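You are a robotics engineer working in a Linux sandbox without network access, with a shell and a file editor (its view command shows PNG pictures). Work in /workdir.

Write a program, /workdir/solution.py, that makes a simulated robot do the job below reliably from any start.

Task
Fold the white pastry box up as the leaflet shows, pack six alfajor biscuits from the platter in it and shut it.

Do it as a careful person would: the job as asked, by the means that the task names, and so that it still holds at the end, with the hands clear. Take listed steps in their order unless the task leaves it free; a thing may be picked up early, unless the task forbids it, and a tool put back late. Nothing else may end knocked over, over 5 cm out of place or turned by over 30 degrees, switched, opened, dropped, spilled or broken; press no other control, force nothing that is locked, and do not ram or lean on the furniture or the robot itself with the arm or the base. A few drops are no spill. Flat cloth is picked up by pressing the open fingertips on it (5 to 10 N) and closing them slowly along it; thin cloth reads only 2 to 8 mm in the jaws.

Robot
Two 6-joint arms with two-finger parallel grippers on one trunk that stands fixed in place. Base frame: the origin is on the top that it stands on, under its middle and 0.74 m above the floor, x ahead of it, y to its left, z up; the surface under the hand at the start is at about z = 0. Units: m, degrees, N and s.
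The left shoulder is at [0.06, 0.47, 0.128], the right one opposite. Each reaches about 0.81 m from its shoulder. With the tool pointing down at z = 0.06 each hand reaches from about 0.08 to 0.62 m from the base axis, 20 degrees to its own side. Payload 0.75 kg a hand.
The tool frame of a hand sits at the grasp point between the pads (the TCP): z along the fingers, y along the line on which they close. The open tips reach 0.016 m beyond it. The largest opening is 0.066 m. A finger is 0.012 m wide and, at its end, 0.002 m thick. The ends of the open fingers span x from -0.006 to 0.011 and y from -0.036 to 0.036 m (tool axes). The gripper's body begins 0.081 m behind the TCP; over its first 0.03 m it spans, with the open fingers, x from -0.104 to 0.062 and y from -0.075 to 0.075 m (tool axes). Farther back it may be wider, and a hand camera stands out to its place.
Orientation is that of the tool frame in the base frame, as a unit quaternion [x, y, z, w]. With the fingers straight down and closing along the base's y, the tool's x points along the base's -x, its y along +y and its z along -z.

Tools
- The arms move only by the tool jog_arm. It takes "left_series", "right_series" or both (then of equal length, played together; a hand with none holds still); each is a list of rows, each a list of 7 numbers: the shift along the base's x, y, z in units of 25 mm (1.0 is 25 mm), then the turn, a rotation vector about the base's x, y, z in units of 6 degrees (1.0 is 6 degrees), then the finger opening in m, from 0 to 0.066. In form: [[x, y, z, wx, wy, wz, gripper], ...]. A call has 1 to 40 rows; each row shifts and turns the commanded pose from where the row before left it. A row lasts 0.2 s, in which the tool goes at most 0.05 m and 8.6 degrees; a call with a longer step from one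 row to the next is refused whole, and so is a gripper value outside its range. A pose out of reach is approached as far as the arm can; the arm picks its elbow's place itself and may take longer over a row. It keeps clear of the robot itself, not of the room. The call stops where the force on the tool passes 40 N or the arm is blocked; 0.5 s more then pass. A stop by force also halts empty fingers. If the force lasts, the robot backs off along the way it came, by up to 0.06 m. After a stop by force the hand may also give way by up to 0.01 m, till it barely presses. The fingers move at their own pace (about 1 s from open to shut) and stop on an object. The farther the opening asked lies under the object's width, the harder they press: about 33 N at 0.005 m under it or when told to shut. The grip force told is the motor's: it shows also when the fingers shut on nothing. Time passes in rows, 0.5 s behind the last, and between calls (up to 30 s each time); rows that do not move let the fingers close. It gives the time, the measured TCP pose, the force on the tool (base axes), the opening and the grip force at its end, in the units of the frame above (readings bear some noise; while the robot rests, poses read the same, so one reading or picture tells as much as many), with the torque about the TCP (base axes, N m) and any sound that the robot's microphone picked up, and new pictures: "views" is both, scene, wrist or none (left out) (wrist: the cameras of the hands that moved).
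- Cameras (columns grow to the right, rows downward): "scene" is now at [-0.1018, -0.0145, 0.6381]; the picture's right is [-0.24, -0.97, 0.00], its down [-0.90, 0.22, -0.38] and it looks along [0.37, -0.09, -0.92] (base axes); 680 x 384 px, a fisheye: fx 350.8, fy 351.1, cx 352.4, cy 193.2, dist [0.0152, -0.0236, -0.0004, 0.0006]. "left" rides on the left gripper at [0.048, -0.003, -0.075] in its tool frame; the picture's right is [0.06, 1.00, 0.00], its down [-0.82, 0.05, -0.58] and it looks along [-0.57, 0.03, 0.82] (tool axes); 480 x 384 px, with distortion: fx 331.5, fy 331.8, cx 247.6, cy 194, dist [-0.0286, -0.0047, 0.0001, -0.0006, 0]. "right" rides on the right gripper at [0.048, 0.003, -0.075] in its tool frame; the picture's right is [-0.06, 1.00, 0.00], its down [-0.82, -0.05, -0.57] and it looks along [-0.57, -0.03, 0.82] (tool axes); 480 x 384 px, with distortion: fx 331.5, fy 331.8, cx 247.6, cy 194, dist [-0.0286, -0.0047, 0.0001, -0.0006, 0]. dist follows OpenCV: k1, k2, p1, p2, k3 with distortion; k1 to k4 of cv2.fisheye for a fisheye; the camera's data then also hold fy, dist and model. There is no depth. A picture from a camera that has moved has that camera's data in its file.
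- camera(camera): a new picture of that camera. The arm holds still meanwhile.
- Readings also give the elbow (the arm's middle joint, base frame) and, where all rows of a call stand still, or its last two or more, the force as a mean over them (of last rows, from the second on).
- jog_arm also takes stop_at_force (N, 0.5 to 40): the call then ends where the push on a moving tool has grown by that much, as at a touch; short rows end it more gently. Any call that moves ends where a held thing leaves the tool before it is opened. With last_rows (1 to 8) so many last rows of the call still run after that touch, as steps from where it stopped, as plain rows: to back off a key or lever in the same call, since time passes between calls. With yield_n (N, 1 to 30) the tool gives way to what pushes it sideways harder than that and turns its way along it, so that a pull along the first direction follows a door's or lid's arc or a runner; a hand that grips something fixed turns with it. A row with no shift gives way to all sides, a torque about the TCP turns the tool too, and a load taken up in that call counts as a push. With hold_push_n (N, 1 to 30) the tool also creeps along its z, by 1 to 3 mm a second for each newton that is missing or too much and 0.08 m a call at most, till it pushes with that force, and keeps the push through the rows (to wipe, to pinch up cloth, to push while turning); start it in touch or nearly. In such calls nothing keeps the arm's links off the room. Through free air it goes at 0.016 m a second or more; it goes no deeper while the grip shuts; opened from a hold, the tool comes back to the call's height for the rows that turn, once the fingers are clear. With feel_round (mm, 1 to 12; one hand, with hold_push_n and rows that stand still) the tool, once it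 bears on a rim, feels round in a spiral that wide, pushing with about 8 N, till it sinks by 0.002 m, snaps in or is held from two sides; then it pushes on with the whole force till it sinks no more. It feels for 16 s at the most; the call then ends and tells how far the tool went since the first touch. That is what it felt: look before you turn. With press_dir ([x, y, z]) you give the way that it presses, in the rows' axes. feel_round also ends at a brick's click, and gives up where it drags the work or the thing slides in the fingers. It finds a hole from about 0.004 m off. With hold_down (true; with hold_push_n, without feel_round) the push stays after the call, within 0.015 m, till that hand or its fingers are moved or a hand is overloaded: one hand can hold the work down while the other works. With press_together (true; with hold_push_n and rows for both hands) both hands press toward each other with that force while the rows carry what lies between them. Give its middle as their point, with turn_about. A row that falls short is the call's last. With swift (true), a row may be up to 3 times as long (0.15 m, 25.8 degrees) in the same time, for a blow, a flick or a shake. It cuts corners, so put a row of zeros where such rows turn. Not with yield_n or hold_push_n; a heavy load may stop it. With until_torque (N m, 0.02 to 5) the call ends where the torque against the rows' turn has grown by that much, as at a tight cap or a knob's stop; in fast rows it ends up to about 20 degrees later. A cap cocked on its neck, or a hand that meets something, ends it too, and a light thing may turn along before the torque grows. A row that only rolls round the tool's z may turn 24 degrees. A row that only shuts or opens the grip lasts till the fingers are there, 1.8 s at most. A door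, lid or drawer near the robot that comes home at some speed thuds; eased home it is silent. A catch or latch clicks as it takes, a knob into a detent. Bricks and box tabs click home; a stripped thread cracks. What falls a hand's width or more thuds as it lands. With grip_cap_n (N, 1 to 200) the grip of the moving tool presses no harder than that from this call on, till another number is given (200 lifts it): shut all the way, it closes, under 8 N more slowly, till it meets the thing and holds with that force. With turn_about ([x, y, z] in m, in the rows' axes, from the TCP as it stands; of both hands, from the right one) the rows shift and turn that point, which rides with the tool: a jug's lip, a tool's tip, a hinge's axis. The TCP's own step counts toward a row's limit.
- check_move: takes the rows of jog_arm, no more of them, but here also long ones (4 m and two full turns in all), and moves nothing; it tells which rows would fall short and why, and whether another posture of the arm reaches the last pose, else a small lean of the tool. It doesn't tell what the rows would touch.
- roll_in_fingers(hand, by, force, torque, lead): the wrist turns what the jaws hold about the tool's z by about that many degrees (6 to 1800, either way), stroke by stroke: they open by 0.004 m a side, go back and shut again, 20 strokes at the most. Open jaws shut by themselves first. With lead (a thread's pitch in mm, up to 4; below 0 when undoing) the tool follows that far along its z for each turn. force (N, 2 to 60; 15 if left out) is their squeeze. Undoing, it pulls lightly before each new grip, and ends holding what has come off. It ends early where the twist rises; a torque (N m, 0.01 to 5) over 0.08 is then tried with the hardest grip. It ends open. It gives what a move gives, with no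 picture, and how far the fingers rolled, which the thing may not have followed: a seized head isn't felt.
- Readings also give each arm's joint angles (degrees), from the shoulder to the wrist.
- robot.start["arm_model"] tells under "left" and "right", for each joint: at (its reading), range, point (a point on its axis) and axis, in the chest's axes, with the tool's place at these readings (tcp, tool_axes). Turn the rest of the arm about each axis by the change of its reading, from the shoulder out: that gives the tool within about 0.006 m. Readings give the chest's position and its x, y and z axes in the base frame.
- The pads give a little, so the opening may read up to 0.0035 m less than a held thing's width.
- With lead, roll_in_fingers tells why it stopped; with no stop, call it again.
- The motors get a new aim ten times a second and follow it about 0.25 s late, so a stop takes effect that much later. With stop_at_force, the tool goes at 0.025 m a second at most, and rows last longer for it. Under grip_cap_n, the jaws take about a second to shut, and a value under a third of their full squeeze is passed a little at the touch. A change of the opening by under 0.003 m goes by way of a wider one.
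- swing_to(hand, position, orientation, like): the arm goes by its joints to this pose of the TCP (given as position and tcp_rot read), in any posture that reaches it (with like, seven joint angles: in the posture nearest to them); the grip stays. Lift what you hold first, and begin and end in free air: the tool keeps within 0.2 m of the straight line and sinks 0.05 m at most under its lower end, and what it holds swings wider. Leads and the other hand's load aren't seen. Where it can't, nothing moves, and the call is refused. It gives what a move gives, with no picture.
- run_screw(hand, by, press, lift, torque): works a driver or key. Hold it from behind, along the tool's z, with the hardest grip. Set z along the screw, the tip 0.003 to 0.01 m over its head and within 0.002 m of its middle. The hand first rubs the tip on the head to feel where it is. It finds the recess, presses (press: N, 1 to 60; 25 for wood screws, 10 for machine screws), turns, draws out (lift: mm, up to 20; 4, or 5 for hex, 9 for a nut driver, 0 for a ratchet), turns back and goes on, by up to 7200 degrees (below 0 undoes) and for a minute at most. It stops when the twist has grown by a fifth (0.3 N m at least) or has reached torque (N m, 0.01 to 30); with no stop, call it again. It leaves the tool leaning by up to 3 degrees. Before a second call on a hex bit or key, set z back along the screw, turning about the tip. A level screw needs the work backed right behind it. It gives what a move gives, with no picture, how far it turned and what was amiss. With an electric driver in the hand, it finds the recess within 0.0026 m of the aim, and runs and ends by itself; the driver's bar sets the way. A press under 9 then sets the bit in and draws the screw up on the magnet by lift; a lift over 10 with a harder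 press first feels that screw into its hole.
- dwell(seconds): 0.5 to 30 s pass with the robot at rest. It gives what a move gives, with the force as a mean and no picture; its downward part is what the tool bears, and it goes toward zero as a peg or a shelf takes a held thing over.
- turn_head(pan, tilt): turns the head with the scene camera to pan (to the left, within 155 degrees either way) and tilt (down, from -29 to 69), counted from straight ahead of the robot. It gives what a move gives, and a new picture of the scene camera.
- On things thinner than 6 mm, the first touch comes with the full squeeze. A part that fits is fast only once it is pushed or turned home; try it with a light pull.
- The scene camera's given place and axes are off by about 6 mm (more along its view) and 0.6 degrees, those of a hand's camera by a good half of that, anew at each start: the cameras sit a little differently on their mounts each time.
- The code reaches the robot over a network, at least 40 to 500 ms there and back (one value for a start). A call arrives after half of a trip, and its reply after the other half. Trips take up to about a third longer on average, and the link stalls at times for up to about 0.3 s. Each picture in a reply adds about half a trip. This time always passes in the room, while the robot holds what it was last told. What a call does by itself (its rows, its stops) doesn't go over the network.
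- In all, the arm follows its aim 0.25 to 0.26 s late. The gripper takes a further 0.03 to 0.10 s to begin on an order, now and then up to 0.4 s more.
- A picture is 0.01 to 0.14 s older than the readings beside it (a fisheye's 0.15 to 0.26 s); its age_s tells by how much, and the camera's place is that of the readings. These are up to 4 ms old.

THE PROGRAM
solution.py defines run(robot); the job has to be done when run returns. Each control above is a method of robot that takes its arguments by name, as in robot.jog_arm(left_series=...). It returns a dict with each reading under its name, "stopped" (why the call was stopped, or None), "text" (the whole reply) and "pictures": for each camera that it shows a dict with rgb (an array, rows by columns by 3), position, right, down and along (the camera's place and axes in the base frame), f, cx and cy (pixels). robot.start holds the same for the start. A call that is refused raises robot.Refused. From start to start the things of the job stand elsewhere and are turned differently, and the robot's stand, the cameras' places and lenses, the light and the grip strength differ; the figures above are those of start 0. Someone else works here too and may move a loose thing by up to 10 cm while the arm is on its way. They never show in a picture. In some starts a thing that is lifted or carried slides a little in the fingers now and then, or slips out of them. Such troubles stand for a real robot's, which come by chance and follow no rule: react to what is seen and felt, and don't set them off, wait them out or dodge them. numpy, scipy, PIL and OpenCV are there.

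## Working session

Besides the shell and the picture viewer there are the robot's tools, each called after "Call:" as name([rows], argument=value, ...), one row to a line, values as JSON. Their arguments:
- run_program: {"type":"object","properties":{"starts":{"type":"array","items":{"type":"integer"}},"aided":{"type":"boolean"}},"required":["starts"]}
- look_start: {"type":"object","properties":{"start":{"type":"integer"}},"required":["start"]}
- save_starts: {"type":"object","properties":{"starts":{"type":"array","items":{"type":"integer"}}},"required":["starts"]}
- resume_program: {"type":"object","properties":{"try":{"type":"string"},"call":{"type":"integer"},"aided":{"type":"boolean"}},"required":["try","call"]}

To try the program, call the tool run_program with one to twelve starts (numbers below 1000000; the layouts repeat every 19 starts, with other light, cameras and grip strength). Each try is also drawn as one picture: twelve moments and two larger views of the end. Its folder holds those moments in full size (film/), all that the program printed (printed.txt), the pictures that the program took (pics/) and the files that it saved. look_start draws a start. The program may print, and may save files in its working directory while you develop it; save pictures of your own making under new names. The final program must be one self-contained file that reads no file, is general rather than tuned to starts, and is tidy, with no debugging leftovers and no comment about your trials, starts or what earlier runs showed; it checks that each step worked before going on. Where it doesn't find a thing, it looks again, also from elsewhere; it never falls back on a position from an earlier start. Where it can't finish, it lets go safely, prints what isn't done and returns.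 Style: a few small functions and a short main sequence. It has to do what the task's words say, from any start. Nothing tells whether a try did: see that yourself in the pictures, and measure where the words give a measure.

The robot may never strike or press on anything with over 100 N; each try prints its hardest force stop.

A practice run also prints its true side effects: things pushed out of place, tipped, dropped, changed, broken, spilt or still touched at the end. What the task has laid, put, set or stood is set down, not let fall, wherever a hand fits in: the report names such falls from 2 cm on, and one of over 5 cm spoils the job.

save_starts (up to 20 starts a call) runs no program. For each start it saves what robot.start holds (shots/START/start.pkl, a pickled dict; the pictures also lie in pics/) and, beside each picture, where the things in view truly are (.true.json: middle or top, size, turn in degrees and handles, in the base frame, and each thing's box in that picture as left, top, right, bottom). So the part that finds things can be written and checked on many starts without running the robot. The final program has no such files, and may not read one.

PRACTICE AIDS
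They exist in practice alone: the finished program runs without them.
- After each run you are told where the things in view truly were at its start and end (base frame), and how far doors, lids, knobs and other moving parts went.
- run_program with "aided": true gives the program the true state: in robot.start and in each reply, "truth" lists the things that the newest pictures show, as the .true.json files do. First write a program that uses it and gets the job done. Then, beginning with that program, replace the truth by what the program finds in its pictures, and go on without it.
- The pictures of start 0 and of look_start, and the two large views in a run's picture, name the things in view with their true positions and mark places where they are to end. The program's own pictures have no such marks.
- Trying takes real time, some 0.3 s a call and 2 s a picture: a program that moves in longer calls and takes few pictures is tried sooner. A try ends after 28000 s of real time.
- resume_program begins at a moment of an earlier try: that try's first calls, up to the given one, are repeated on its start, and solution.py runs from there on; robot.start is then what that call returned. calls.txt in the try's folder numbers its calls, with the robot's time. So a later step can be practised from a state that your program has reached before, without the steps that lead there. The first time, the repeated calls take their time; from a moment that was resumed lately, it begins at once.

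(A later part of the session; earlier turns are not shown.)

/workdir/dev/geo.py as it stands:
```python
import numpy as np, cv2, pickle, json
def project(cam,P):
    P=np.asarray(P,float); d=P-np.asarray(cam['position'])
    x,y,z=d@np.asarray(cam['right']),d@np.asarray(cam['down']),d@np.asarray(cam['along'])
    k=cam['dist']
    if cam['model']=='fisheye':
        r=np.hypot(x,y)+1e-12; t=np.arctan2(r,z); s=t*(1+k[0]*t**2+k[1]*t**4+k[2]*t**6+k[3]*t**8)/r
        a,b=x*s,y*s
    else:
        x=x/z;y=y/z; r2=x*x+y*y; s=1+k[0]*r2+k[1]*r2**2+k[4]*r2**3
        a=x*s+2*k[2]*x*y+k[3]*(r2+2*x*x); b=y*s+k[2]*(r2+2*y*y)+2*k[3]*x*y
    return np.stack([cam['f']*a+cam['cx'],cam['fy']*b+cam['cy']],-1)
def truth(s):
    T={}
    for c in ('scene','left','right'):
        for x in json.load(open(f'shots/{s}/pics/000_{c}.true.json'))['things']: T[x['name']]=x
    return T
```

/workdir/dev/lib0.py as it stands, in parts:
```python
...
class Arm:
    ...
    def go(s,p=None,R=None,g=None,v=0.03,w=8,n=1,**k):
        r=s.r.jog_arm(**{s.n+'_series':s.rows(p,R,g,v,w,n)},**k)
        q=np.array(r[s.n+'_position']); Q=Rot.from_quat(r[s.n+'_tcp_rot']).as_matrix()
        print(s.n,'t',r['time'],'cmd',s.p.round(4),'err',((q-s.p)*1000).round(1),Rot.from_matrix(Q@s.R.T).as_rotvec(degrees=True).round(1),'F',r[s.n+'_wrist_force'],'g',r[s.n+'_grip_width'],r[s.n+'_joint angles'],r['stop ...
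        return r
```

View /workdir/view/a.png

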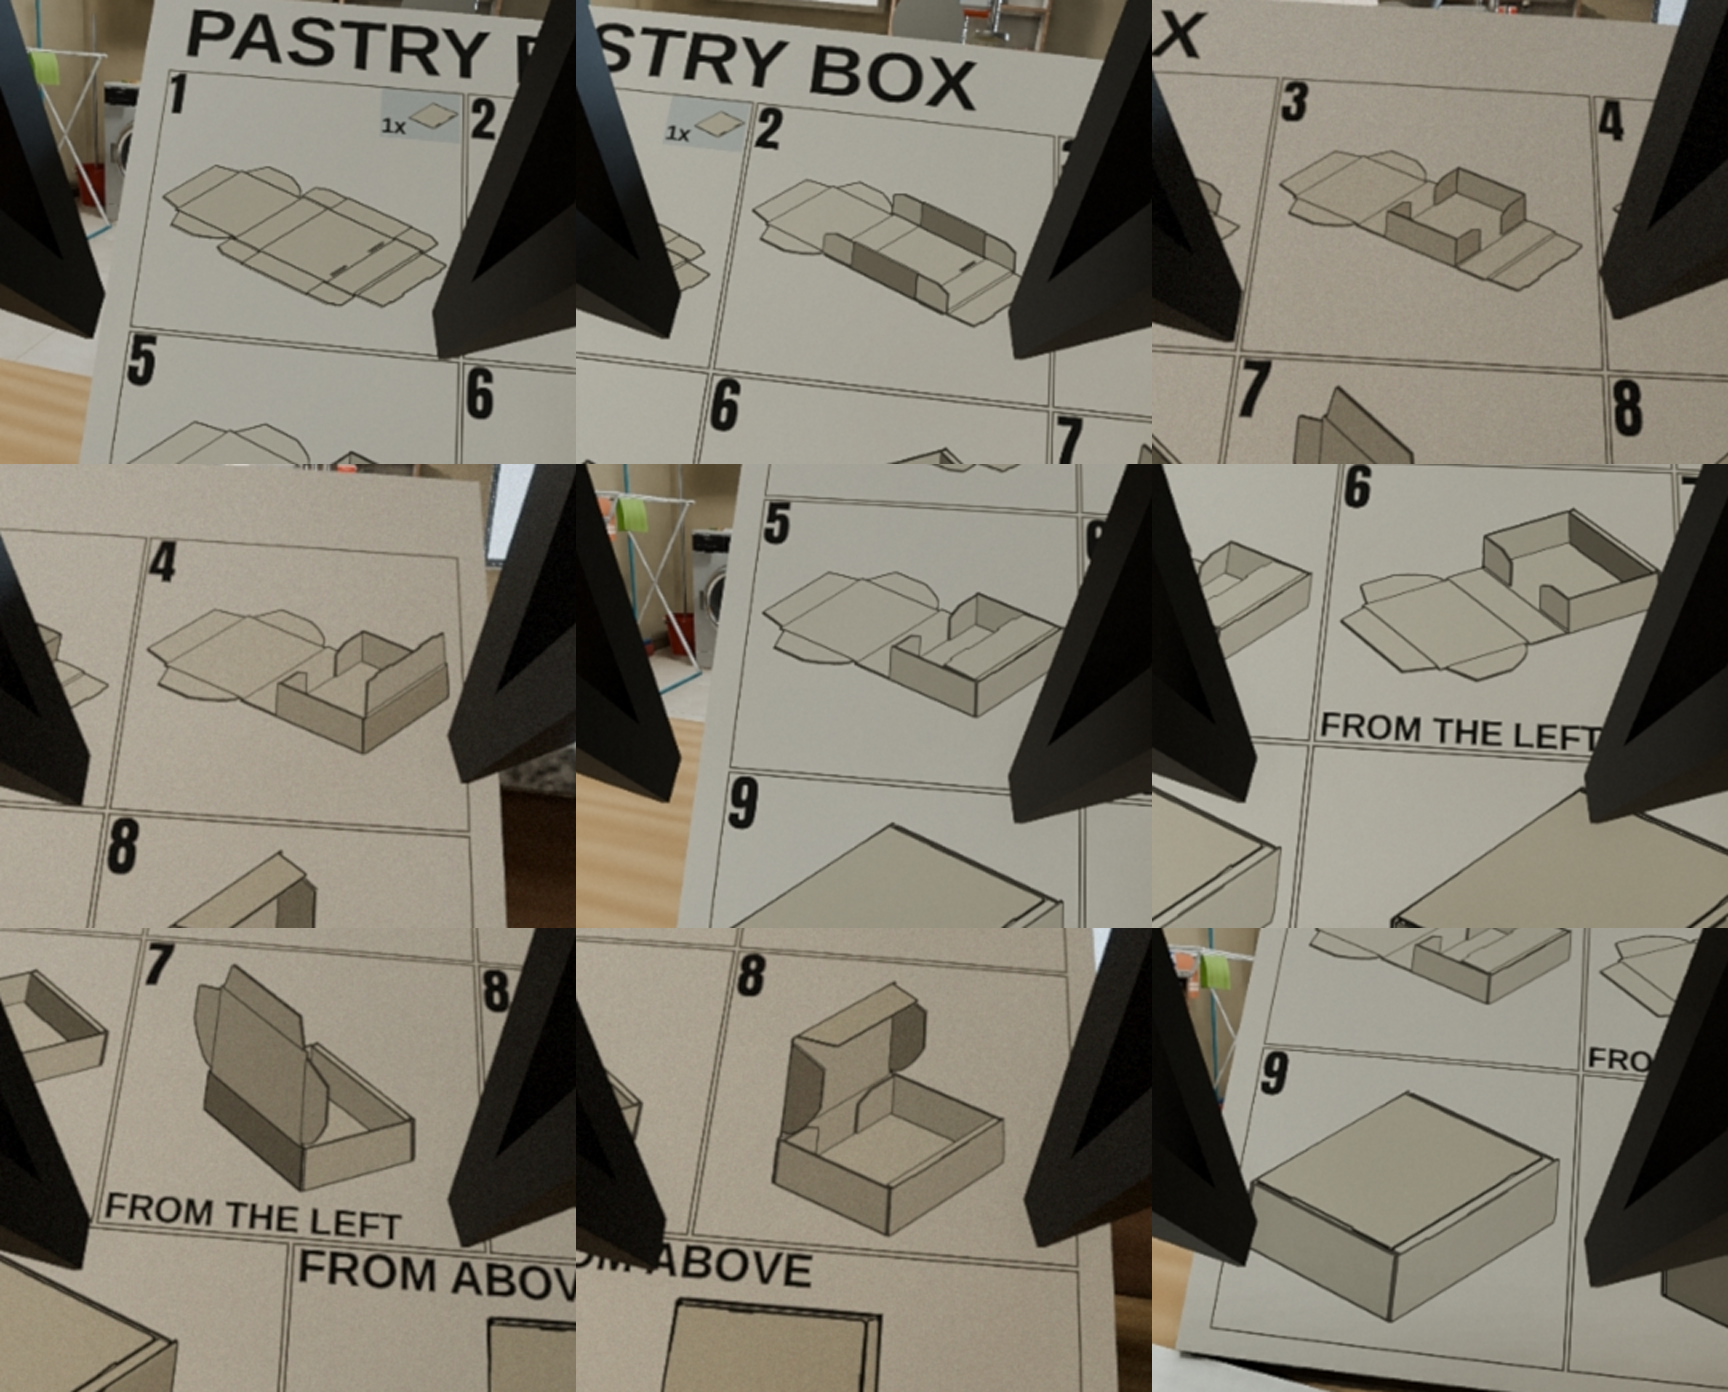

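```bash
cd /workdir; cat > dev/logwrap.py <<'E'

class _Log:
    def __init__(s,robot):
        s._r=robot; s.start=robot.start; s.Refused=robot.Refused; s.log=[('start',{},robot.start)]
    def __getattr__(s,name):
        f=getattr(s._r,name)
        def g(**k):
            r=f(**k); s.log.append((name,k,r)); return r
        return g
_run=run
def run(robot):
    import pickle, traceback
    w=_Log(robot)
    globals()['_W']=w
    try: _run(w)
    except Exception: traceback.print_exc(file=__import__('sys').stdout)
    finally:
        def slim(r):
            r=dict(r)
            if 'pictures' in r: r['pictures']={c:{**p,'rgb':cv2.imencode('.png',np.ascontiguousarray(p['rgb']))[1]} for c,p in r['pictures'].items()}
            return r
        pickle.dump([(n,k,slim(r)) for n,k,r in w.log],open('log.pkl','wb'))
        if '_TXT' in globals(): open('log.txt','w').write('\n'.join(_TXT)+'\n')
E
sed -i 's/^        print(s.n,/        say(s.n,/' dev/lib0.py
cat >> dev/lib0.py <<'E'
_TXT=[]
def say(*a): _TXT.append(' '.join(str(x) for x in a))
def down(yaw,lean=0,leandir=0):
    "tool pointing down; camera looks toward yaw; leaning so that fingers point toward leandir"
    R=Rot.from_euler('z',yaw,degrees=True).as_matrix()@np.diag([-1.,1,-1])
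    a=np.radians(leandir)
    return Rot.from_rotvec(np.radians(lean)*np.array([np.sin(a),-np.cos(a),0])).as_matrix()@R
E
cat > dev/e1.py <<'E'
def run(robot):
    L,R=Arm(robot,'left'),Arm(robot,'right')
    r=robot.check_move(left_series=[[1,0,0,0,0,0,0.066],[100,0,0,0,0,0,0.066]]); say(r)
    L.go([0.3,0.4,0.25]); R.go([0.3,-0.4,0.25])
    robot.turn_head(pan=-10,tilt=69)
    rng=np.random.default_rng(0)
    for A,sg in ((R,1),(L,-1)):
        for i in range(16):
            yaw=sg*rng.uniform(20,130)
            T=down(yaw,rng.uniform(0,25),rng.uniform(0,360))
            along=T@np.array([-0.57,0,0.82])
            tgt=np.array([0.25+rng.uniform(-.05,.05),rng.uniform(-0.28,0.0) if A is R else rng.uniform(-0.12,0.04),0])
            h=rng.uniform(0.13,0.24)
            cam=tgt+along*h/along[2]
            p=cam-T@np.array([0.048,0,-0.075])
            if p[0]<0.18: p[0]=0.18
            p[1]=min(p[1],0.0) if A is R else max(p[1],0.0)
            A.go(p,T); A.go(n=3); A.go(n=3,views='wrist')
        A.go([0.3,-0.4*sg,0.25],down(0))
E
cat dev/lib0.py dev/e1.py dev/logwrap.py > solution.py
```

```text
(no output)
```

Call:
run_program(starts=[12])

```text
start 12: the program ran to its end; ended at 0 s after 1 calls; force stops 0; side effects: none; picture: runs/005_start12/film.png
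truly, at the start (base frame, m): white pastry box middle [0.25, -0.077, 0.002], turned 174.0 degrees; alfajor biscuit middle [0.224, 0.169, 0.017], turned 106.0 degrees; white pastry box inside top [0.25, -0.078, 0.003], turned 174.0 degrees; alfajor biscuit middle [0.141, 0.234, 0.017], turned -104.0 degrees; alfajor biscuit middle [0.149, 0.161, 0.017], turned -154.0 degrees; alfajor biscuit middle [0.298, 0.177, 0.017], turned 6.0 degrees; alfajor biscuit middle [0.291, 0.25, 0.017], turned 56.0 degrees; alfajor biscuit middle [0.216, 0.242, 0.017], turned 156.0 degrees; white pastry box left lid wing middle [0.334, -0.268, 0.002], turned to 0.0 degrees (shut 90.0, open 0.0); white pastry box lid flap middle [0.223, -0.336, 0.002], turned to 0.0 degrees (shut 90.0, open 0.0); white pastry box lid middle [0.232, -0.254, 0.002], turned to -0.0 degrees (shut 90.0, open 0.0); platter middle [0.22, 0.206, 0.006], turned 96.0 degrees; white pastry box left back ear middle [0.354, -0.179, 0.002], turned to 0.0 degrees (shut 90.0, open 0.0); white pastry box back wall middle [0.241, -0.168, 0.002], turned to -0.0 degrees (shut 90.0, open 0.0); white pastry box right lid wing middle [0.129, -0.246, 0.002], turned to 0.0 degrees (shut 90.0, open 0.0); white pastry box left side middle [0.364, -0.089, 0.002], turned to -0.0 degrees (shut 90.0, open 0.0)
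truly, at the end (base frame, m): white pastry box middle [0.25, -0.077, 0.002], turned 174.0 degrees; alfajor biscuit middle [0.224, 0.169, 0.017], turned 106.0 degrees; white pastry box inside top [0.25, -0.078, 0.003], turned 174.0 degrees; alfajor biscuit middle [0.141, 0.234, 0.017], turned -104.0 degrees; alfajor biscuit middle [0.149, 0.161, 0.017], turned -154.0 degrees; alfajor biscuit middle [0.298, 0.177, 0.017], turned 6.0 degrees; alfajor biscuit middle [0.291, 0.25, 0.017], turned 56.0 degrees; alfajor biscuit middle [0.216, 0.242, 0.017], turned 156.0 degrees; white pastry box left lid wing middle [0.334, -0.268, 0.002], turned to 0.0 degrees (shut 90.0, open 0.0); white pastry box lid flap middle [0.223, -0.336, 0.002], turned to 0.0 degrees (shut 90.0, open 0.0); white pastry box lid middle [0.232, -0.254, 0.002], turned to -0.0 degrees (shut 90.0, open 0.0); platter middle [0.22, 0.206, 0.006], turned 96.0 degrees; white pastry box left back ear middle [0.354, -0.179, 0.002], turned to 0.0 degrees (shut 90.0, open 0.0); white pastry box back wall middle [0.241, -0.168, 0.002], turned to -0.0 degrees (shut 90.0, open 0.0); white pastry box right lid wing middle [0.129, -0.246, 0.002], turned to 0.0 degrees (shut 90.0, open 0.0); white pastry box left side middle [0.364, -0.089, 0.002], turned to -0.0 degrees (shut 90.0, open 0.0)
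truly, parts that move: white pastry box left lid wing turns from 90 (shut) to 0 (open) degrees: 0 at the start, 0 to 0 on the way, 0 at the end; white pastry box lid flap turns from 90 (shut) to 0 (open) degrees: 0 at the start, 0 to 0 on the way, 0 at the end; white pastry box lid turns from 90 (shut) to 0 (open) degrees: -0 at the start, -0 to -0 on the way, -0 at the end; white pastry box left back ear turns from 90 (shut) to 0 (open) degrees: 0 at the start, 0 to 0 on the way, 0 at the end; white pastry box back wall turns from 90 (shut) to 0 (open) degrees: -0 at the start, -0 to -0 on the way, -0 at the end; white pastry box right lid wing turns from 90 (shut) to 0 (open) degrees: 0 at the start, 0 to 0 on the way, 0 at the end; white pastry box left side turns from 90 (shut) to 0 (open) degrees: -0 at the start, -0 to -0 on the way, -0 at the end
Traceback (most recent call last):
  File "solution.py", line 63, in run
    try: _run(w)
         ~~~~^^^
  File "solution.py", line 32, in run
    r=robot.check_move(left_series=[[1,0,0,0,0,0,0.066],[100,0,0,0,0,0,0.066]]); say(r)
  File "solution.py", line 56, in g
    r=f(**k); s.log.append((name,k,r)); return r
Refused: 100 is not a number from -60 to 60
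```

```bash
cd /workdir; d=$(ls -d runs/* | tail -1); ls $d; head -1 $d/log.txt | cut -c1-900; sed -n 2,22p $d/log.txt | cut -c1-220
```

```text
film
film.png
log.pkl
log.txt
pics
printed.txt
solution.py
```

```bash
cd /workdir; sed -i 's/\[100,0,0/[30,0,0/' dev/e1.py; cat dev/lib0.py dev/e1.py dev/logwrap.py > solution.py
```

```text
(no output)
```

Call:
run_program(starts=[12])

```text
start 12: the program ran to its end; ended at 193 s after 102 calls; force stops 0; side effects: none; picture: runs/006_start12/film.png
truly, at the start (base frame, m): white pastry box middle [0.25, -0.077, 0.002], turned 174.0 degrees; alfajor biscuit middle [0.224, 0.169, 0.017], turned 106.0 degrees; white pastry box inside top [0.25, -0.078, 0.003], turned 174.0 degrees; alfajor biscuit middle [0.141, 0.234, 0.017], turned -104.0 degrees; alfajor biscuit middle [0.149, 0.161, 0.017], turned -154.0 degrees; alfajor biscuit middle [0.298, 0.177, 0.017], turned 6.0 degrees; alfajor biscuit middle [0.291, 0.25, 0.017], turned 56.0 degrees; alfajor biscuit middle [0.216, 0.242, 0.017], turned 156.0 degrees; white pastry box left lid wing middle [0.334, -0.268, 0.002], turned to 0.0 degrees (shut 90.0, open 0.0); white pastry box lid flap middle [0.223, -0.336, 0.002], turned to 0.0 degrees (shut 90.0, open 0.0); white pastry box lid middle [0.232, -0.254, 0.002], turned to -0.0 degrees (shut 90.0, open 0.0); platter middle [0.22, 0.206, 0.006], turned 96.0 degrees; white pastry box left back ear middle [0.354, -0.179, 0.002], turned to 0.0 degrees (shut 90.0, open 0.0); white pastry box back wall middle [0.241, -0.168, 0.002], turned to -0.0 degrees (shut 90.0, open 0.0); white pastry box right lid wing middle [0.129, -0.246, 0.002], turned to 0.0 degrees (shut 90.0, open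 0.0); white pastry box left side middle [0.364, -0.089, 0.002], turned to -0.0 degrees (shut 90.0, open 0.0)
truly, at the end (base frame, m): white pastry box middle [0.25, -0.077, 0.002], turned 174.0 degrees; alfajor biscuit middle [0.224, 0.169, 0.017], turned 106.0 degrees; white pastry box inside top [0.25, -0.078, 0.003], turned 174.0 degrees; alfajor biscuit middle [0.141, 0.234, 0.017], turned -104.0 degrees; alfajor biscuit middle [0.149, 0.161, 0.017], turned -154.0 degrees; alfajor biscuit middle [0.298, 0.177, 0.017], turned 6.0 degrees; alfajor biscuit middle [0.291, 0.25, 0.017], turned 56.0 degrees; alfajor biscuit middle [0.216, 0.242, 0.017], turned 156.0 degrees; white pastry box lid flap middle [0.223, -0.336, 0.002], turned to 0.0 degrees (shut 90.0, open 0.0); white pastry box left lid wing middle [0.334, -0.268, 0.002], turned to 0.0 degrees (shut 90.0, open 0.0); white pastry box lid middle [0.232, -0.254, 0.002], turned to -0.0 degrees (shut 90.0, open 0.0); platter middle [0.22, 0.206, 0.006], turned 96.0 degrees; white pastry box left back ear middle [0.354, -0.179, 0.002], turned to 0.0 degrees (shut 90.0, open 0.0); white pastry box right lid wing middle [0.129, -0.246, 0.002], turned to 0.0 degrees (shut 90.0, open 0.0); white pastry box back wall middle [0.241, -0.168, 0.002], turned to -0.0 degrees (shut 90.0, open 0.0); white pastry box right back ear middle [0.128, -0.156, 0.002], turned to 0.0 degrees (shut 90.0, open 0.0)
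truly, parts that move: white pastry box left lid wing turns from 90 (shut) to 0 (open) degrees: 0 at the start, 0 to 0 on the way, 0 at the end; white pastry box lid flap turns from 90 (shut) to 0 (open) degrees: 0 at the start, 0 to 0 on the way, 0 at the end; white pastry box lid turns from 90 (shut) to 0 (open) degrees: -0 at the start, -0 to -0 on the way, -0 at the end; white pastry box left back ear turns from 90 (shut) to 0 (open) degrees: 0 at the start, 0 to 0 on the way, 0 at the end; white pastry box back wall turns from 90 (shut) to 0 (open) degrees: -0 at the start, -0 to -0 on the way, -0 at the end; white pastry box right lid wing turns from 90 (shut) to 0 (open) degrees: 0 at the start, 0 to 0 on the way, 0 at the end; white pastry box left side turns from 90 (shut) to 0 (open) degrees: -0 at the start, -0 to -0 on the way, -0 at the end; white pastry box inner wall turns from 90 (shut) to 0 (open) degrees: -0 at the start, -0 to -0 on the way, -0 at the end
```

```bash
cd /workdir; d=$(ls -d runs/* | tail -1); ls $d; head -1 $d/log.txt | cut -c1-900; sed -n 2,22p $d/log.txt | cut -c1-220
```

```text
calls.txt
film
film.png
log.pkl
log.txt
pics
printed.txt
solution.py
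{'stopped': None, 'text': 'left hand would fall short: row 2 (row 2: joint 5 at its end (1 is at the shoulder); short by 0.497 m and 0.0 degrees; no clear posture reaches the last pose from here)', 'left hand would fall short': 'row 2 (row 2: joint 5 at its end (1 is at the shoulder); short by 0.497 m and 0.0 degrees; no clear posture reaches the last pose from here)', 'pictures': {}}
left t 1.5 cmd [0.3  0.4  0.25] err [-3.6  3.5 -1.1] [0.1 0.3 0.1] F [-7.0, 2.7, -4.6] g 0.066 [15.8, -20.8, 0.0, 107.1, 0.0, 94.5, 15.8] None
right t 3.4 cmd [ 0.3  -0.4   0.25] err [ 4.  -0.3  0.1] [-0.2 -0.1  0. ] F [6.6, 2.5, 3.2] g 0.066 [16.1, -19.5, 0.0, 105.8, -0.2, 94.2, 16.0] None
right t 8.7 cmd [ 0.1836 -0.1738  0.1574] err [-0.8 -5.   1.4] [-0.2  0.5 -0.7] F [-2.0, -6.6, -1.4] g 0.066 [70.4, -8.7, 0.0, 113.4, -5.4, 72.1, -17.5] None
right t 10.2 cmd [ 0.1836 -0.1738  0.1574] err [-1.3 -3.4  1.8] [ 0.1  0.4 -0.4] F [-2.2, -5.6, -1.2] g 0.066 [70.5, -8.6, 0.0, 113.3, -5.4, 71.8, -17.7] None
right t 11.7 cmd [ 0.1836 -0.1738  0.1574] err [-1.3 -3.1  2. ] [ 0.1  0.4 -0.4] F [-1.7, -5.8, -1.2] g 0.066 [70.6, -8.6, 0.0, 113.2, -5.4, 71.8, -17.7] None
right t 14.1 cmd [ 0.3077 -0.0876  0.0542] err [-3.2 -2.4  1. ] [ 0.1  0.2 -0.1] F [-6.4, -8.1, -1.2] g 0.066 [52.4, 34.0, 0.0, 75.2, 11.0, 85.7, -36.5] None
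right t 15.7 cmd [ 0.3077 -0.0876  0.0542] err [-2.4 -1.6  0.2] [ 0.1  0.4 -0.1] F [-7.2, -9.4, -0.6] g 0.066 [52.3, 34.3, 0.0, 74.8, 11.2, 85.9, -36.6] None
right t 17.1 cmd [ 0.3077 -0.0876  0.0542] err [-2.2 -1.5  0.3] [ 0.1  0.4 -0.1] F [-6.1, -7.8, 0.3] g 0.066 [52.3, 34.3, 0.0, 74.8, 11.2, 85.9, -36.6] None
right t 19.3 cmd [ 0.2518 -0.112   0.114 ] err [ 1.  -1.2 -8.8] [-1.3  1.7 -0.4] F [4.9, 9.9, 0.1] g 0.066 [61.3, 14.4, 0.0, 95.0, 0.6, 73.4, -52.8] None
right t 20.8 cmd [ 0.2518 -0.112   0.114 ] err [ 0.1 -0.9 -8.9] [-1.3  1.5 -0.1] F [4.8, 9.9, 0.7] g 0.066 [61.6, 14.2, 0.0, 95.2, 0.4, 73.2, -52.8] None
right t 22.3 cmd [ 0.2518 -0.112   0.114 ] err [-0.  -1.  -8.8] [-1.3  1.5 -0.1] F [4.5, 8.4, 0.1] g 0.066 [61.6, 14.2, 0.0, 95.2, 0.3, 73.2, -52.8] None
right t 25.0 cmd [ 0.18   -0.1841  0.1339] err [ 0.4  1.7 -1.7] [-0.5  0.1  0.2] F [3.8, 8.2, -0.8] g 0.066 [73.3, -8.6, 0.0, 119.1, -10.3, 65.5, 24.0] None
right t 26.5 cmd [ 0.18   -0.1841  0.1339] err [-0.2  1.  -1.8] [-0.6  0.   0.1] F [2.9, 7.6, -0.3] g 0.066 [73.4, -8.7, 0.0, 119.2, -10.4, 65.5, 24.2] None
right t 27.9 cmd [ 0.18   -0.1841  0.1339] err [-0.3  0.7 -1.9] [-0.6  0.   0.1] F [2.3, 7.8, -0.6] g 0.066 [73.4, -8.8, 0.0, 119.3, -10.4, 65.6, 24.2] None
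right t 30.0 cmd [ 0.2727 -0.1821  0.1278] err [-4.4 -3.1  2.4] [0.2 0.3 0.1] F [-3.9, -6.2, -2.0] g 0.066 [58.3, -1.3, 0.0, 111.2, -8.7, 65.5, -26.2] None
right t 31.5 cmd [ 0.2727 -0.1821  0.1278] err [-3.4 -2.7  2.8] [0.2 0.3 0.1] F [-4.8, -6.1, -1.6] g 0.066 [58.2, -1.2, 0.0, 111.0, -8.7, 65.5, -26.4] None
right t 33.1 cmd [ 0.2727 -0.1821  0.1278] err [-3.2 -2.5  3. ] [0.3 0.3 0.1] F [-4.9, -5.2, -1.3] g 0.066 [58.1, -1.2, 0.0, 110.9, -8.7, 65.5, -26.4] None
right t 34.6 cmd [ 0.2686 -0.2234  0.0957] err [-2.   0.5 -1.4] [-0.9  1.   0. ] F [5.1, 7.0, 0.1] g 0.066 [50.2, -6.0, 0.0, 123.9, -0.1, 53.7, -45.6] None
right t 36.0 cmd [ 0.2686 -0.2234  0.0957] err [-2.7 -0.4 -1.6] [-0.7  1.1  0.1] F [5.2, 7.0, -0.9] g 0.066 [50.0, -6.1, 0.0, 124.2, 0.2, 53.5, -45.9] None
right t 37.5 cmd [ 0.2686 -0.2234  0.0957] err [-2.8 -0.6 -1.6] [-0.7  1.1 -0. ] F [4.3, 5.5, -0.1] g 0.066 [50.0, -6.2, 0.0, 124.3, 0.2, 53.5, -45.9] None
right t 39.4 cmd [ 0.1809 -0.1738  0.0937] err [-0.4 -3.8  3.2] [0.5 0.2 0.6] F [-0.6, -7.3, -0.9] g 0.066 [80.8, 0.5, 0.0, 118.4, -22.9, 68.0, 16.8] None
```

```bash
cd /workdir; cat >> dev/geo.py <<'E'
def load(run):
    import glob
    d=glob.glob(f'/workdir/runs/{run:03d}_*')[0]
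    L=pickle.load(open(d+'/log.pkl','rb'))
    for n,k,r in L:
        for c,p in r.get('pictures',{}).items(): p['rgb']=cv2.imdecode(p['rgb'],1)
    return L
def sheet(ims,cols,path='view/a.png',scale=1,rgb=True):
    ims=[cv2.resize(i,None,fx=scale,fy=scale,interpolation=cv2.INTER_AREA if scale<1 else cv2.INTER_CUBIC) for i in ims]
    h=max(i.shape[0] for i in ims); w=max(i.shape[1] for i in ims)
    ims=[cv2.copyMakeBorder(i,0,h-i.shape[0],0,w-i.shape[1],cv2.BORDER_CONSTANT) for i in ims]
    while len(ims)%cols: ims.append(ims[0]*0)
    o=np.vstack([np.hstack(ims[i:i+cols]) for i in range(0,len(ims),cols)])
    cv2.imwrite(path,o[...,::-1] if rgb else o)
E
python3 - <<'E'
import sys; sys.path.insert(0,'dev')
from geo import *
L=load(6)
P=[p for n,k,r in L[1:] for c,p in r.get('pictures',{}).items() if c!='scene']
c=np.array([0.25,-0.077,0.002]);a=np.radians(174)
R=np.array([[np.cos(a),-np.sin(a),0],[np.sin(a),np.cos(a),0],[0,0,1]])
ims=[]
for p in P[:4]+P[16:20]:
    im=p['rgb'].copy()
    for poly in ([(-89,-66.5),(89,-66.5),(89,66.5),(-89,66.5)],[(-139,-66.5),(139,-66.5),(139,66.5),(-139,66.5)],[(-85,117),(85,117),(85,239),(-85,239)]):
        q=np.array(poly+[poly[0]])/1000; q=np.vstack([np.linspace(q[i],q[i+1],20) for i in range(4)])
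        W=np.c_[q,0*q[:,0]+.001]@R.T+c
        ok=(W-p['position'])@p['along']>0.05
        for u in project(p,W)[ok]: cv2.circle(im,tuple(map(int,u)),2,(255,0,0),-1)
    ims.append(im)
sheet(ims,4,scale=0.75)
E
```

```text
(no output)
```

View /workdir/view/a.png

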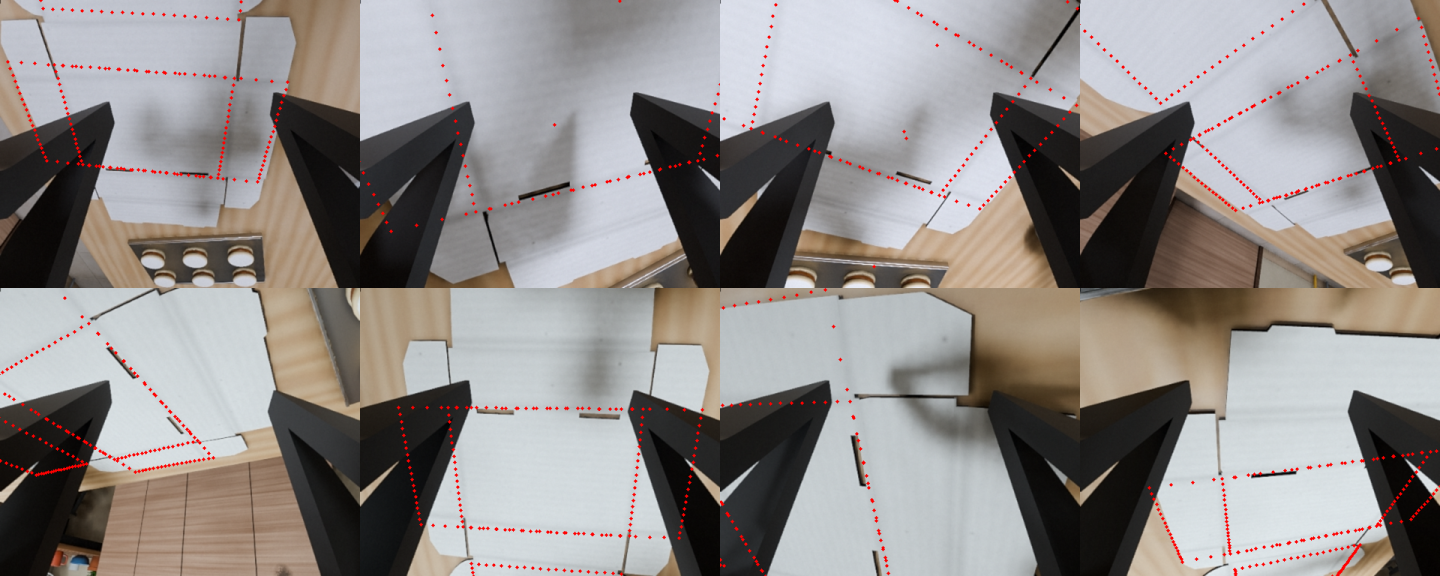

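```bash
cd /workdir; python3 - <<'E'
import sys; sys.path.insert(0,'dev')
from geo import *
ims=[]
for s in range(19):
    T=truth(s); b=T['white pastry box']; c=np.array(b['centre']); a=np.radians(b['yaw'])
    R=np.array([[np.cos(a),-np.sin(a),0],[np.sin(a),np.cos(a),0],[0,0,1]])
    d=pickle.load(open(f'shots/{s}/start.pkl','rb')); cam=d['pictures']['scene']
    X,Y=np.meshgrid(np.arange(-.18,.18,.0005),np.arange(.32,-.22,-.0005))
    P=np.stack([X,Y,0*X+0.001],-1)@R.T+c
    uv=project(cam,P).astype(np.float32)
    ims.append(cv2.remap(cam['rgb'],uv[...,0],uv[...,1],cv2.INTER_CUBIC))
def ft(i):
    i=i.astype(np.float32); return np.clip((i[...,2]+1)/(i[...,0]+1),0.6,0.85).astype(np.float32)
ref=ft(ims[12])
acc=[]
for s in (1,5,6,11,12,15,10,17):
    g=ft(ims[s])
    W=np.eye(2,3,dtype=np.float32)
    m=np.zeros(g.shape,np.uint8); m[50:-50,50:-50]=1
    _,W=cv2.findTransformECC(cv2.GaussianBlur(ref,(0,0),8),cv2.GaussianBlur(g,(0,0),8),W,cv2.MOTION_EUCLIDEAN,(3,100,1e-6),m,5)
    _,W=cv2.findTransformECC(ref,g,W,cv2.MOTION_AFFINE,(3,100,1e-6),m,5)
    acc.append(cv2.warpAffine(ims[s],W,g.shape[::-1],flags=cv2.INTER_LINEAR|cv2.WARP_INVERSE_MAP))
o=np.median(acc,0).astype(np.uint8)
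for x in range(-160,161,20): cv2.line(o,(360+2*x,0),(360+2*x,1080),(0,0,255) if x%100==0 else (150,150,255),1)
for y in range(-200,301,20): cv2.line(o,(0,640-2*y),(720,640-2*y),(0,0,255) if y%100==0 else (150,150,255),1)
cv2.imwrite('view/a.png',o[...,::-1])
E
```

```text
(no output)
```

View /workdir/view/a.png

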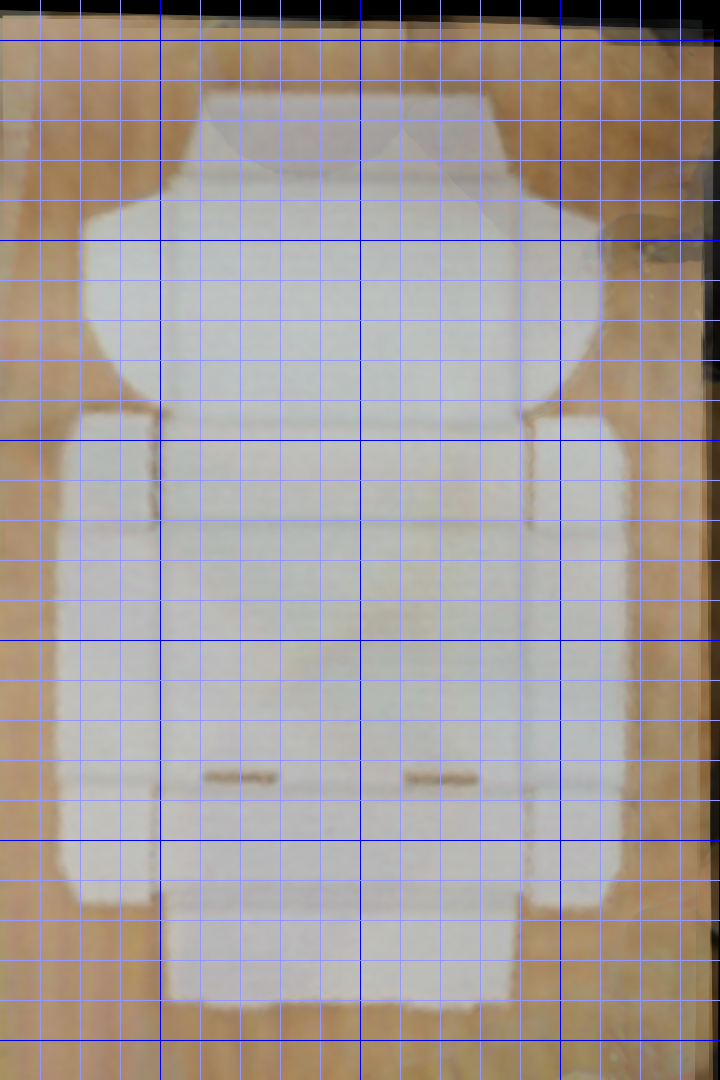

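```bash
cd /workdir; cat > dev/fit0.py <<'E'
import sys; sys.path.insert(0,'dev')
from geo import *
from scipy.spatial.transform import Rotation as Rot
from scipy.optimize import least_squares
from scipy.ndimage import map_coordinates
np.set_printoptions(suppress=True,linewidth=200,precision=2)
half=np.array([(0,-170),(31,-170),(33,-173),(65,-173),(67,-170),(84,-170),(85,-123),(85,-116.5),(89,-116.5),(89,-66.5),(91,-66.5),(91,-121),(128,-121),(137,-103),(139,-63),(139,63),(137,100),(128,118),(91,118),(91,66.5),(88,66.5),(88,117),(85,117),(86,120),(108,137),(120,152),(127,170),(127,212),(90,229),(85,231),(85,239),(80,239),(70,280),(0,280)],float)
slot=np.array([(31,-63),(67,-63),(67,-59),(31,-59)],float)
def edges(half,slot):
    E=[(half[i],half[i+1]) for i in range(len(half)-1)]+[(slot[(i+1)%4],slot[i]) for i in range(4)]
    m=np.array([-1,1])
    return E+[(b*m,a*m) for a,b in E]
def samples(E,step=3):
    P=[];N=[];I=[]
    for i,(a,b) in enumerate(E):
        l=np.linalg.norm(b-a)
        if l<2.5: continue
        n=max(1,int(l/step)); t=(np.arange(n)+.5)/n
        P+=list(a+t[:,None]*(b-a)); N+=[np.array([(b-a)[1],-(b-a)[0]])/l]*n; I+=[(i,x) for x in t]
    return np.array(P),np.array(N),np.array(I)
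c=np.array([0.25,-0.077,0.0]);a=np.radians(174)
RB=np.array([[np.cos(a),-np.sin(a),0],[np.sin(a),np.cos(a),0],[0,0,1]])
def W(P,z=0.003): return np.concatenate([P/1000,np.full(P.shape[:-1]+(1,),z)],-1)@RB.T+c
def moved(p,x):
    R=Rot.from_rotvec(x[3:]).as_matrix(); q=dict(p); q['position']=p['position']+x[:3]
    for k in('right','down','along'): q[k]=R@p[k]
    return q
def match(p,q,P,N,rad):
    g=p['g']; w=W(P); u=project(q,w); u2=project(q,W(P+np.c_[-N[:,1],N[:,0]]*0.5)); t=u2-u; t/=np.linalg.norm(t,axis=1)[:,None]
    n=np.c_[t[:,1],-t[:,0]]; n*=np.sign(((project(q,W(P+N*.5))-u)*n).sum(1))[:,None]
    d=(w-q['position']); ok=(d@q['along']>0.6*np.linalg.norm(d,axis=1))&(u[:,0]>3)&(u[:,0]<476)&(u[:,1]>3)&(u[:,1]<380)
    s=np.arange(-rad,rad+.01,.25); S=u[:,None]+s[None,:,None]*n[:,None]
    f=lambda im,S: map_coordinates(im,[S[...,1],S[...,0]],order=1,mode='nearest')
    gr=f(g,S-n[:,None]*.7)-f(g,S+n[:,None]*.7)
    gr*=f(p['w'],S-n[:,None]*2.5)>.5; gr*=f(p['f'],S)<.01
    k=gr.argmax(1); ok&=(gr.max(1)>12)&(k>0)&(k<len(s)-1)&(f(p['f'],u)<.01)
    return ok,u+s[k,None]*n,n
def prep(p):
    im=cv2.GaussianBlur(p['rgb'].astype(np.float32),(0,0),0.7); p['g']=im[...,2]
    p['w']=((im[...,2]/(im[...,0]+1)>0.85)&(im[...,2]>90)).astype(np.float32)
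    m=np.zeros((384,480),np.uint8)
    cv2.fillPoly(m,[np.array([(0,155),(150,108),(165,160),(85,384),(0,384)]),np.array([(480,160),(372,108),(350,160),(440,384),(480,384)])],1); p['f']=m.astype(np.float32)
def fit(p,P,N,x,rads):
    for rad in rads:
        ok,m,n=match(p,moved(p,x),P,N,rad)
        r=least_squares(lambda x:np.r_[((project(moved(p,x),W(P[ok]))-m[ok])*n[ok]).sum(1),x[:3]/.01,x[3:]/.05],x,loss='cauchy',f_scale=max(.7,rad/4),x_scale=.01); x=r.x
    return x,ok.sum(),np.median(abs(r.fun))
if __name__=='__main__':
    L=load(6); PP=[p for n,k,r in L[1:] for c_,p in r.get('pictures',{}).items() if c_!='scene']
    for p in PP: prep(p)
    P,N,I=samples(edges(half,slot)); X=[]
    for p in PP:
        x,n,e=fit(p,P,N,np.zeros(6),(25,20,15,10,6,4,3)); X.append(x); print((x[:3]*1000),np.degrees(x[3:]),n,round(e,2))
    pickle.dump(X,open('dev/X6.pkl','wb'))
    Xg,Yg=np.meshgrid(np.arange(-150,150,.25),np.arange(290,-185,-.25)); G=W(np.stack([Xg,Yg],-1)); acc=0; ws=0
    for p,x in zip(PP,X):
        q=moved(p,x); uv=project(q,G).astype(np.float32); d=G-q['position']; r=np.linalg.norm(d,axis=-1)
        w=cv2.remap(1-p['f'],uv[...,0],uv[...,1],1)*(d@q['along']>.6*r)*(-d[...,2]/r**2)**4
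        im=cv2.remap(p['rgb'],uv[...,0],uv[...,1],2).astype(np.float32); im*=200/np.median(p['rgb'][p['w']>0],0)
        acc=acc+im*w[...,None]; ws=ws+w
    acc=acc+acc[:,::-1]; ws=ws+ws[:,::-1]
    o=np.clip(acc/(ws[...,None]+1e-9),0,255).astype(np.uint8)
    for a_,b_ in edges(half,slot): cv2.line(o,(int((a_[0]+150)*4),int((290-a_[1])*4)),(int((b_[0]+150)*4),int((290-b_[1])*4)),(255,0,0),1)
    o=o[:,600:]; sheet([o[:950],o[950:]],2)
E
python3 dev/fit0.py
```

```text
Traceback (most recent call last):
  File "/workdir/dev/fit0.py", line 53, in <module>
    x,n,e=fit(p,P,N,np.zeros(6),(25,20,15,10,6,4,3)); X.append(x); print((x[:3]*1000),np.degrees(x[3:]),n,round(e,2))
          ~~~^^^^^^^^^^^^^^^^^^^^^^^^^^^^^^^^^^^^^^^
  File "/workdir/dev/fit0.py", line 45, in fit
    ok,m,n=match(p,moved(p,x),P,N,rad)
           ~~~~~^^^^^^^^^^^^^^^^^^^^^^
  File "/workdir/dev/fit0.py", line 29, in match
    g=p['g']; w=W(P); u=project(q,w); u2=project(q,W(P+np.c_[-N[:,1],N[:,0]]*0.5)); t=u2-u; t/=np.linalg.norm(t,axis=1)[:,None]
                        ~~~~~~~^^^^^
  File "/workdir/dev/geo.py", line 12, in project
    return np.stack([cam['f']*a+cam['cx'],cam['fy']*b+cam['cy']],-1)
                     ~~~~~~~~^~
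ValueError: operands could not be broadcast together with shapes (384,480) (666,) 
```

View /workdir/view/a.png

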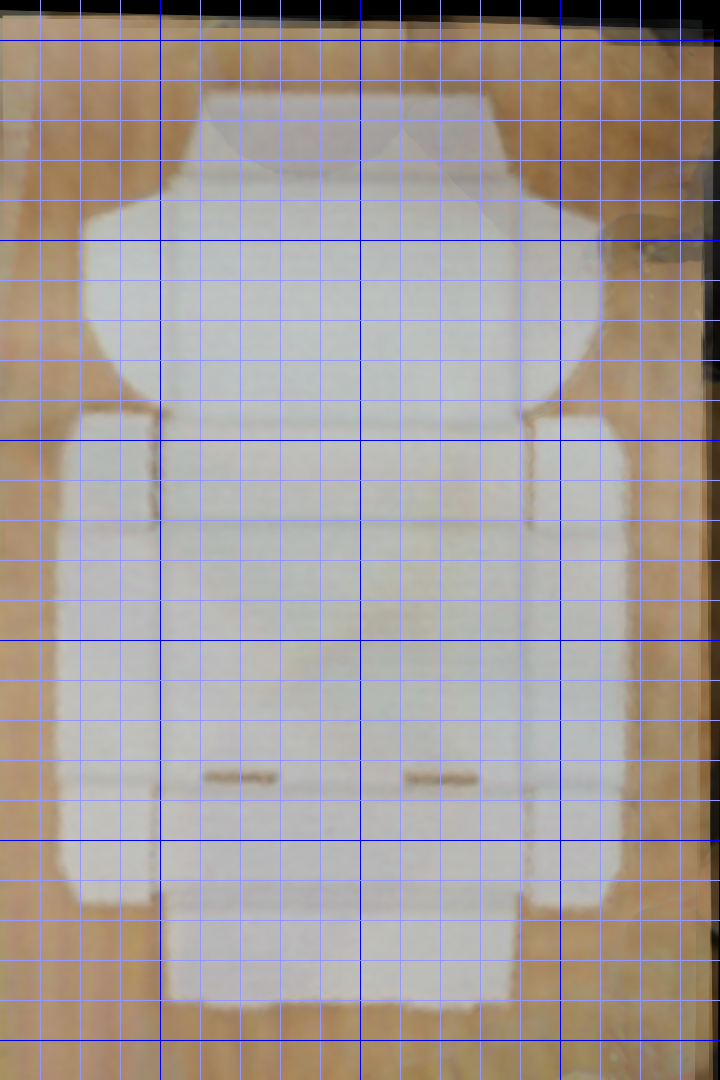

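```bash
cd /workdir; sed -i "s/p\['f'\]/p['fm']/g" dev/fit0.py; python3 dev/fit0.py
```

```text
[ 0.1  -0.51 -1.54] [ 0.24  0.88 -3.3 ] 347 0.34
[-3.48 -1.85  9.92] [-2.26  0.25 -4.16] 123 0.26
[ 7.28 -0.03  4.73] [-0.96  1.29 -2.47] 193 0.22
[-1.34  0.86 -0.06] [-0.06  0.54 -3.54] 250 0.3
[-5.85 -0.05  4.99] [-0.21  0.26 -3.87] 282 0.29
[-2.44 -0.45  2.  ] [ 0.38  0.72 -3.75] 305 0.41
[-0.66 -0.87 -0.72] [ 0.35  0.04 -3.43] 271 0.26
[-2.16  0.62  3.15] [ 0.4   0.34 -3.45] 414 0.47
[ 0.18  1.39 -9.93] [-0.45 -2.17 -3.48] 125 0.23
[-4.98 -2.01 -1.72] [ 0.5  -1.35 -3.05] 133 0.42
[-3.08  0.92  2.64] [ 0.16  0.56 -3.41] 360 0.33
[1.36 2.01 5.82] [-0.79  1.66 -3.14] 355 0.46
[2.33 2.12 3.23] [-0.97  0.79 -2.88] 364 0.41
[-3.36 -0.41  4.64] [-0.26 -0.41 -3.53] 252 0.33
[-8.93 -7.   -1.91] [ 1.48 -2.48 -2.17] 135 0.43
[ 2.59  0.26 -0.16] [ 0.43  1.19 -2.7 ] 271 0.41
[-2.25 -2.04 -0.94] [-1.37  0.8   2.32] 256 0.28
[-4.08  4.47  3.47] [-0.76  0.24  1.86] 240 0.53
[ 2.15 -0.35  9.46] [-0.35  2.58  1.8 ] 112 0.45
[-2.68  1.36 -0.31] [-1.29  1.43  2.4 ] 298 0.37
[-3.23  0.11 -0.13] [-1.19  0.55  2.34] 250 0.25
[-1.94  5.06  1.8 ] [-0.92  1.63  2.19] 242 0.49
[ 3.7  -1.8   3.72] [0.52 2.66 2.  ] 216 0.37
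[-0.43  1.41  1.3 ] [-0.34  1.99  1.92] 289 0.24
[-3.95  0.81 -3.78] [-1.52  0.2   2.07] 370 0.27
[-1.39  0.83 -0.41] [-1.36  0.22  1.94] 266 0.27
[0.38 5.45 5.09] [-0.52  1.66  1.9 ] 293 0.52
[-5.61 -2.25  0.14] [-1.13  1.56  2.08] 467 0.29
[-6.48  7.83 -4.38] [-3.51 -0.29  1.75] 173 0.47
[-3.11  2.9   4.6 ] [-0.54  1.26  1.88] 528 0.26
[-4.17  3.48  2.44] [-0.75  1.06  2.34] 161 0.23
[-2.57  1.8   6.7 ] [-0.36  1.39  2.08] 280 0.29
```

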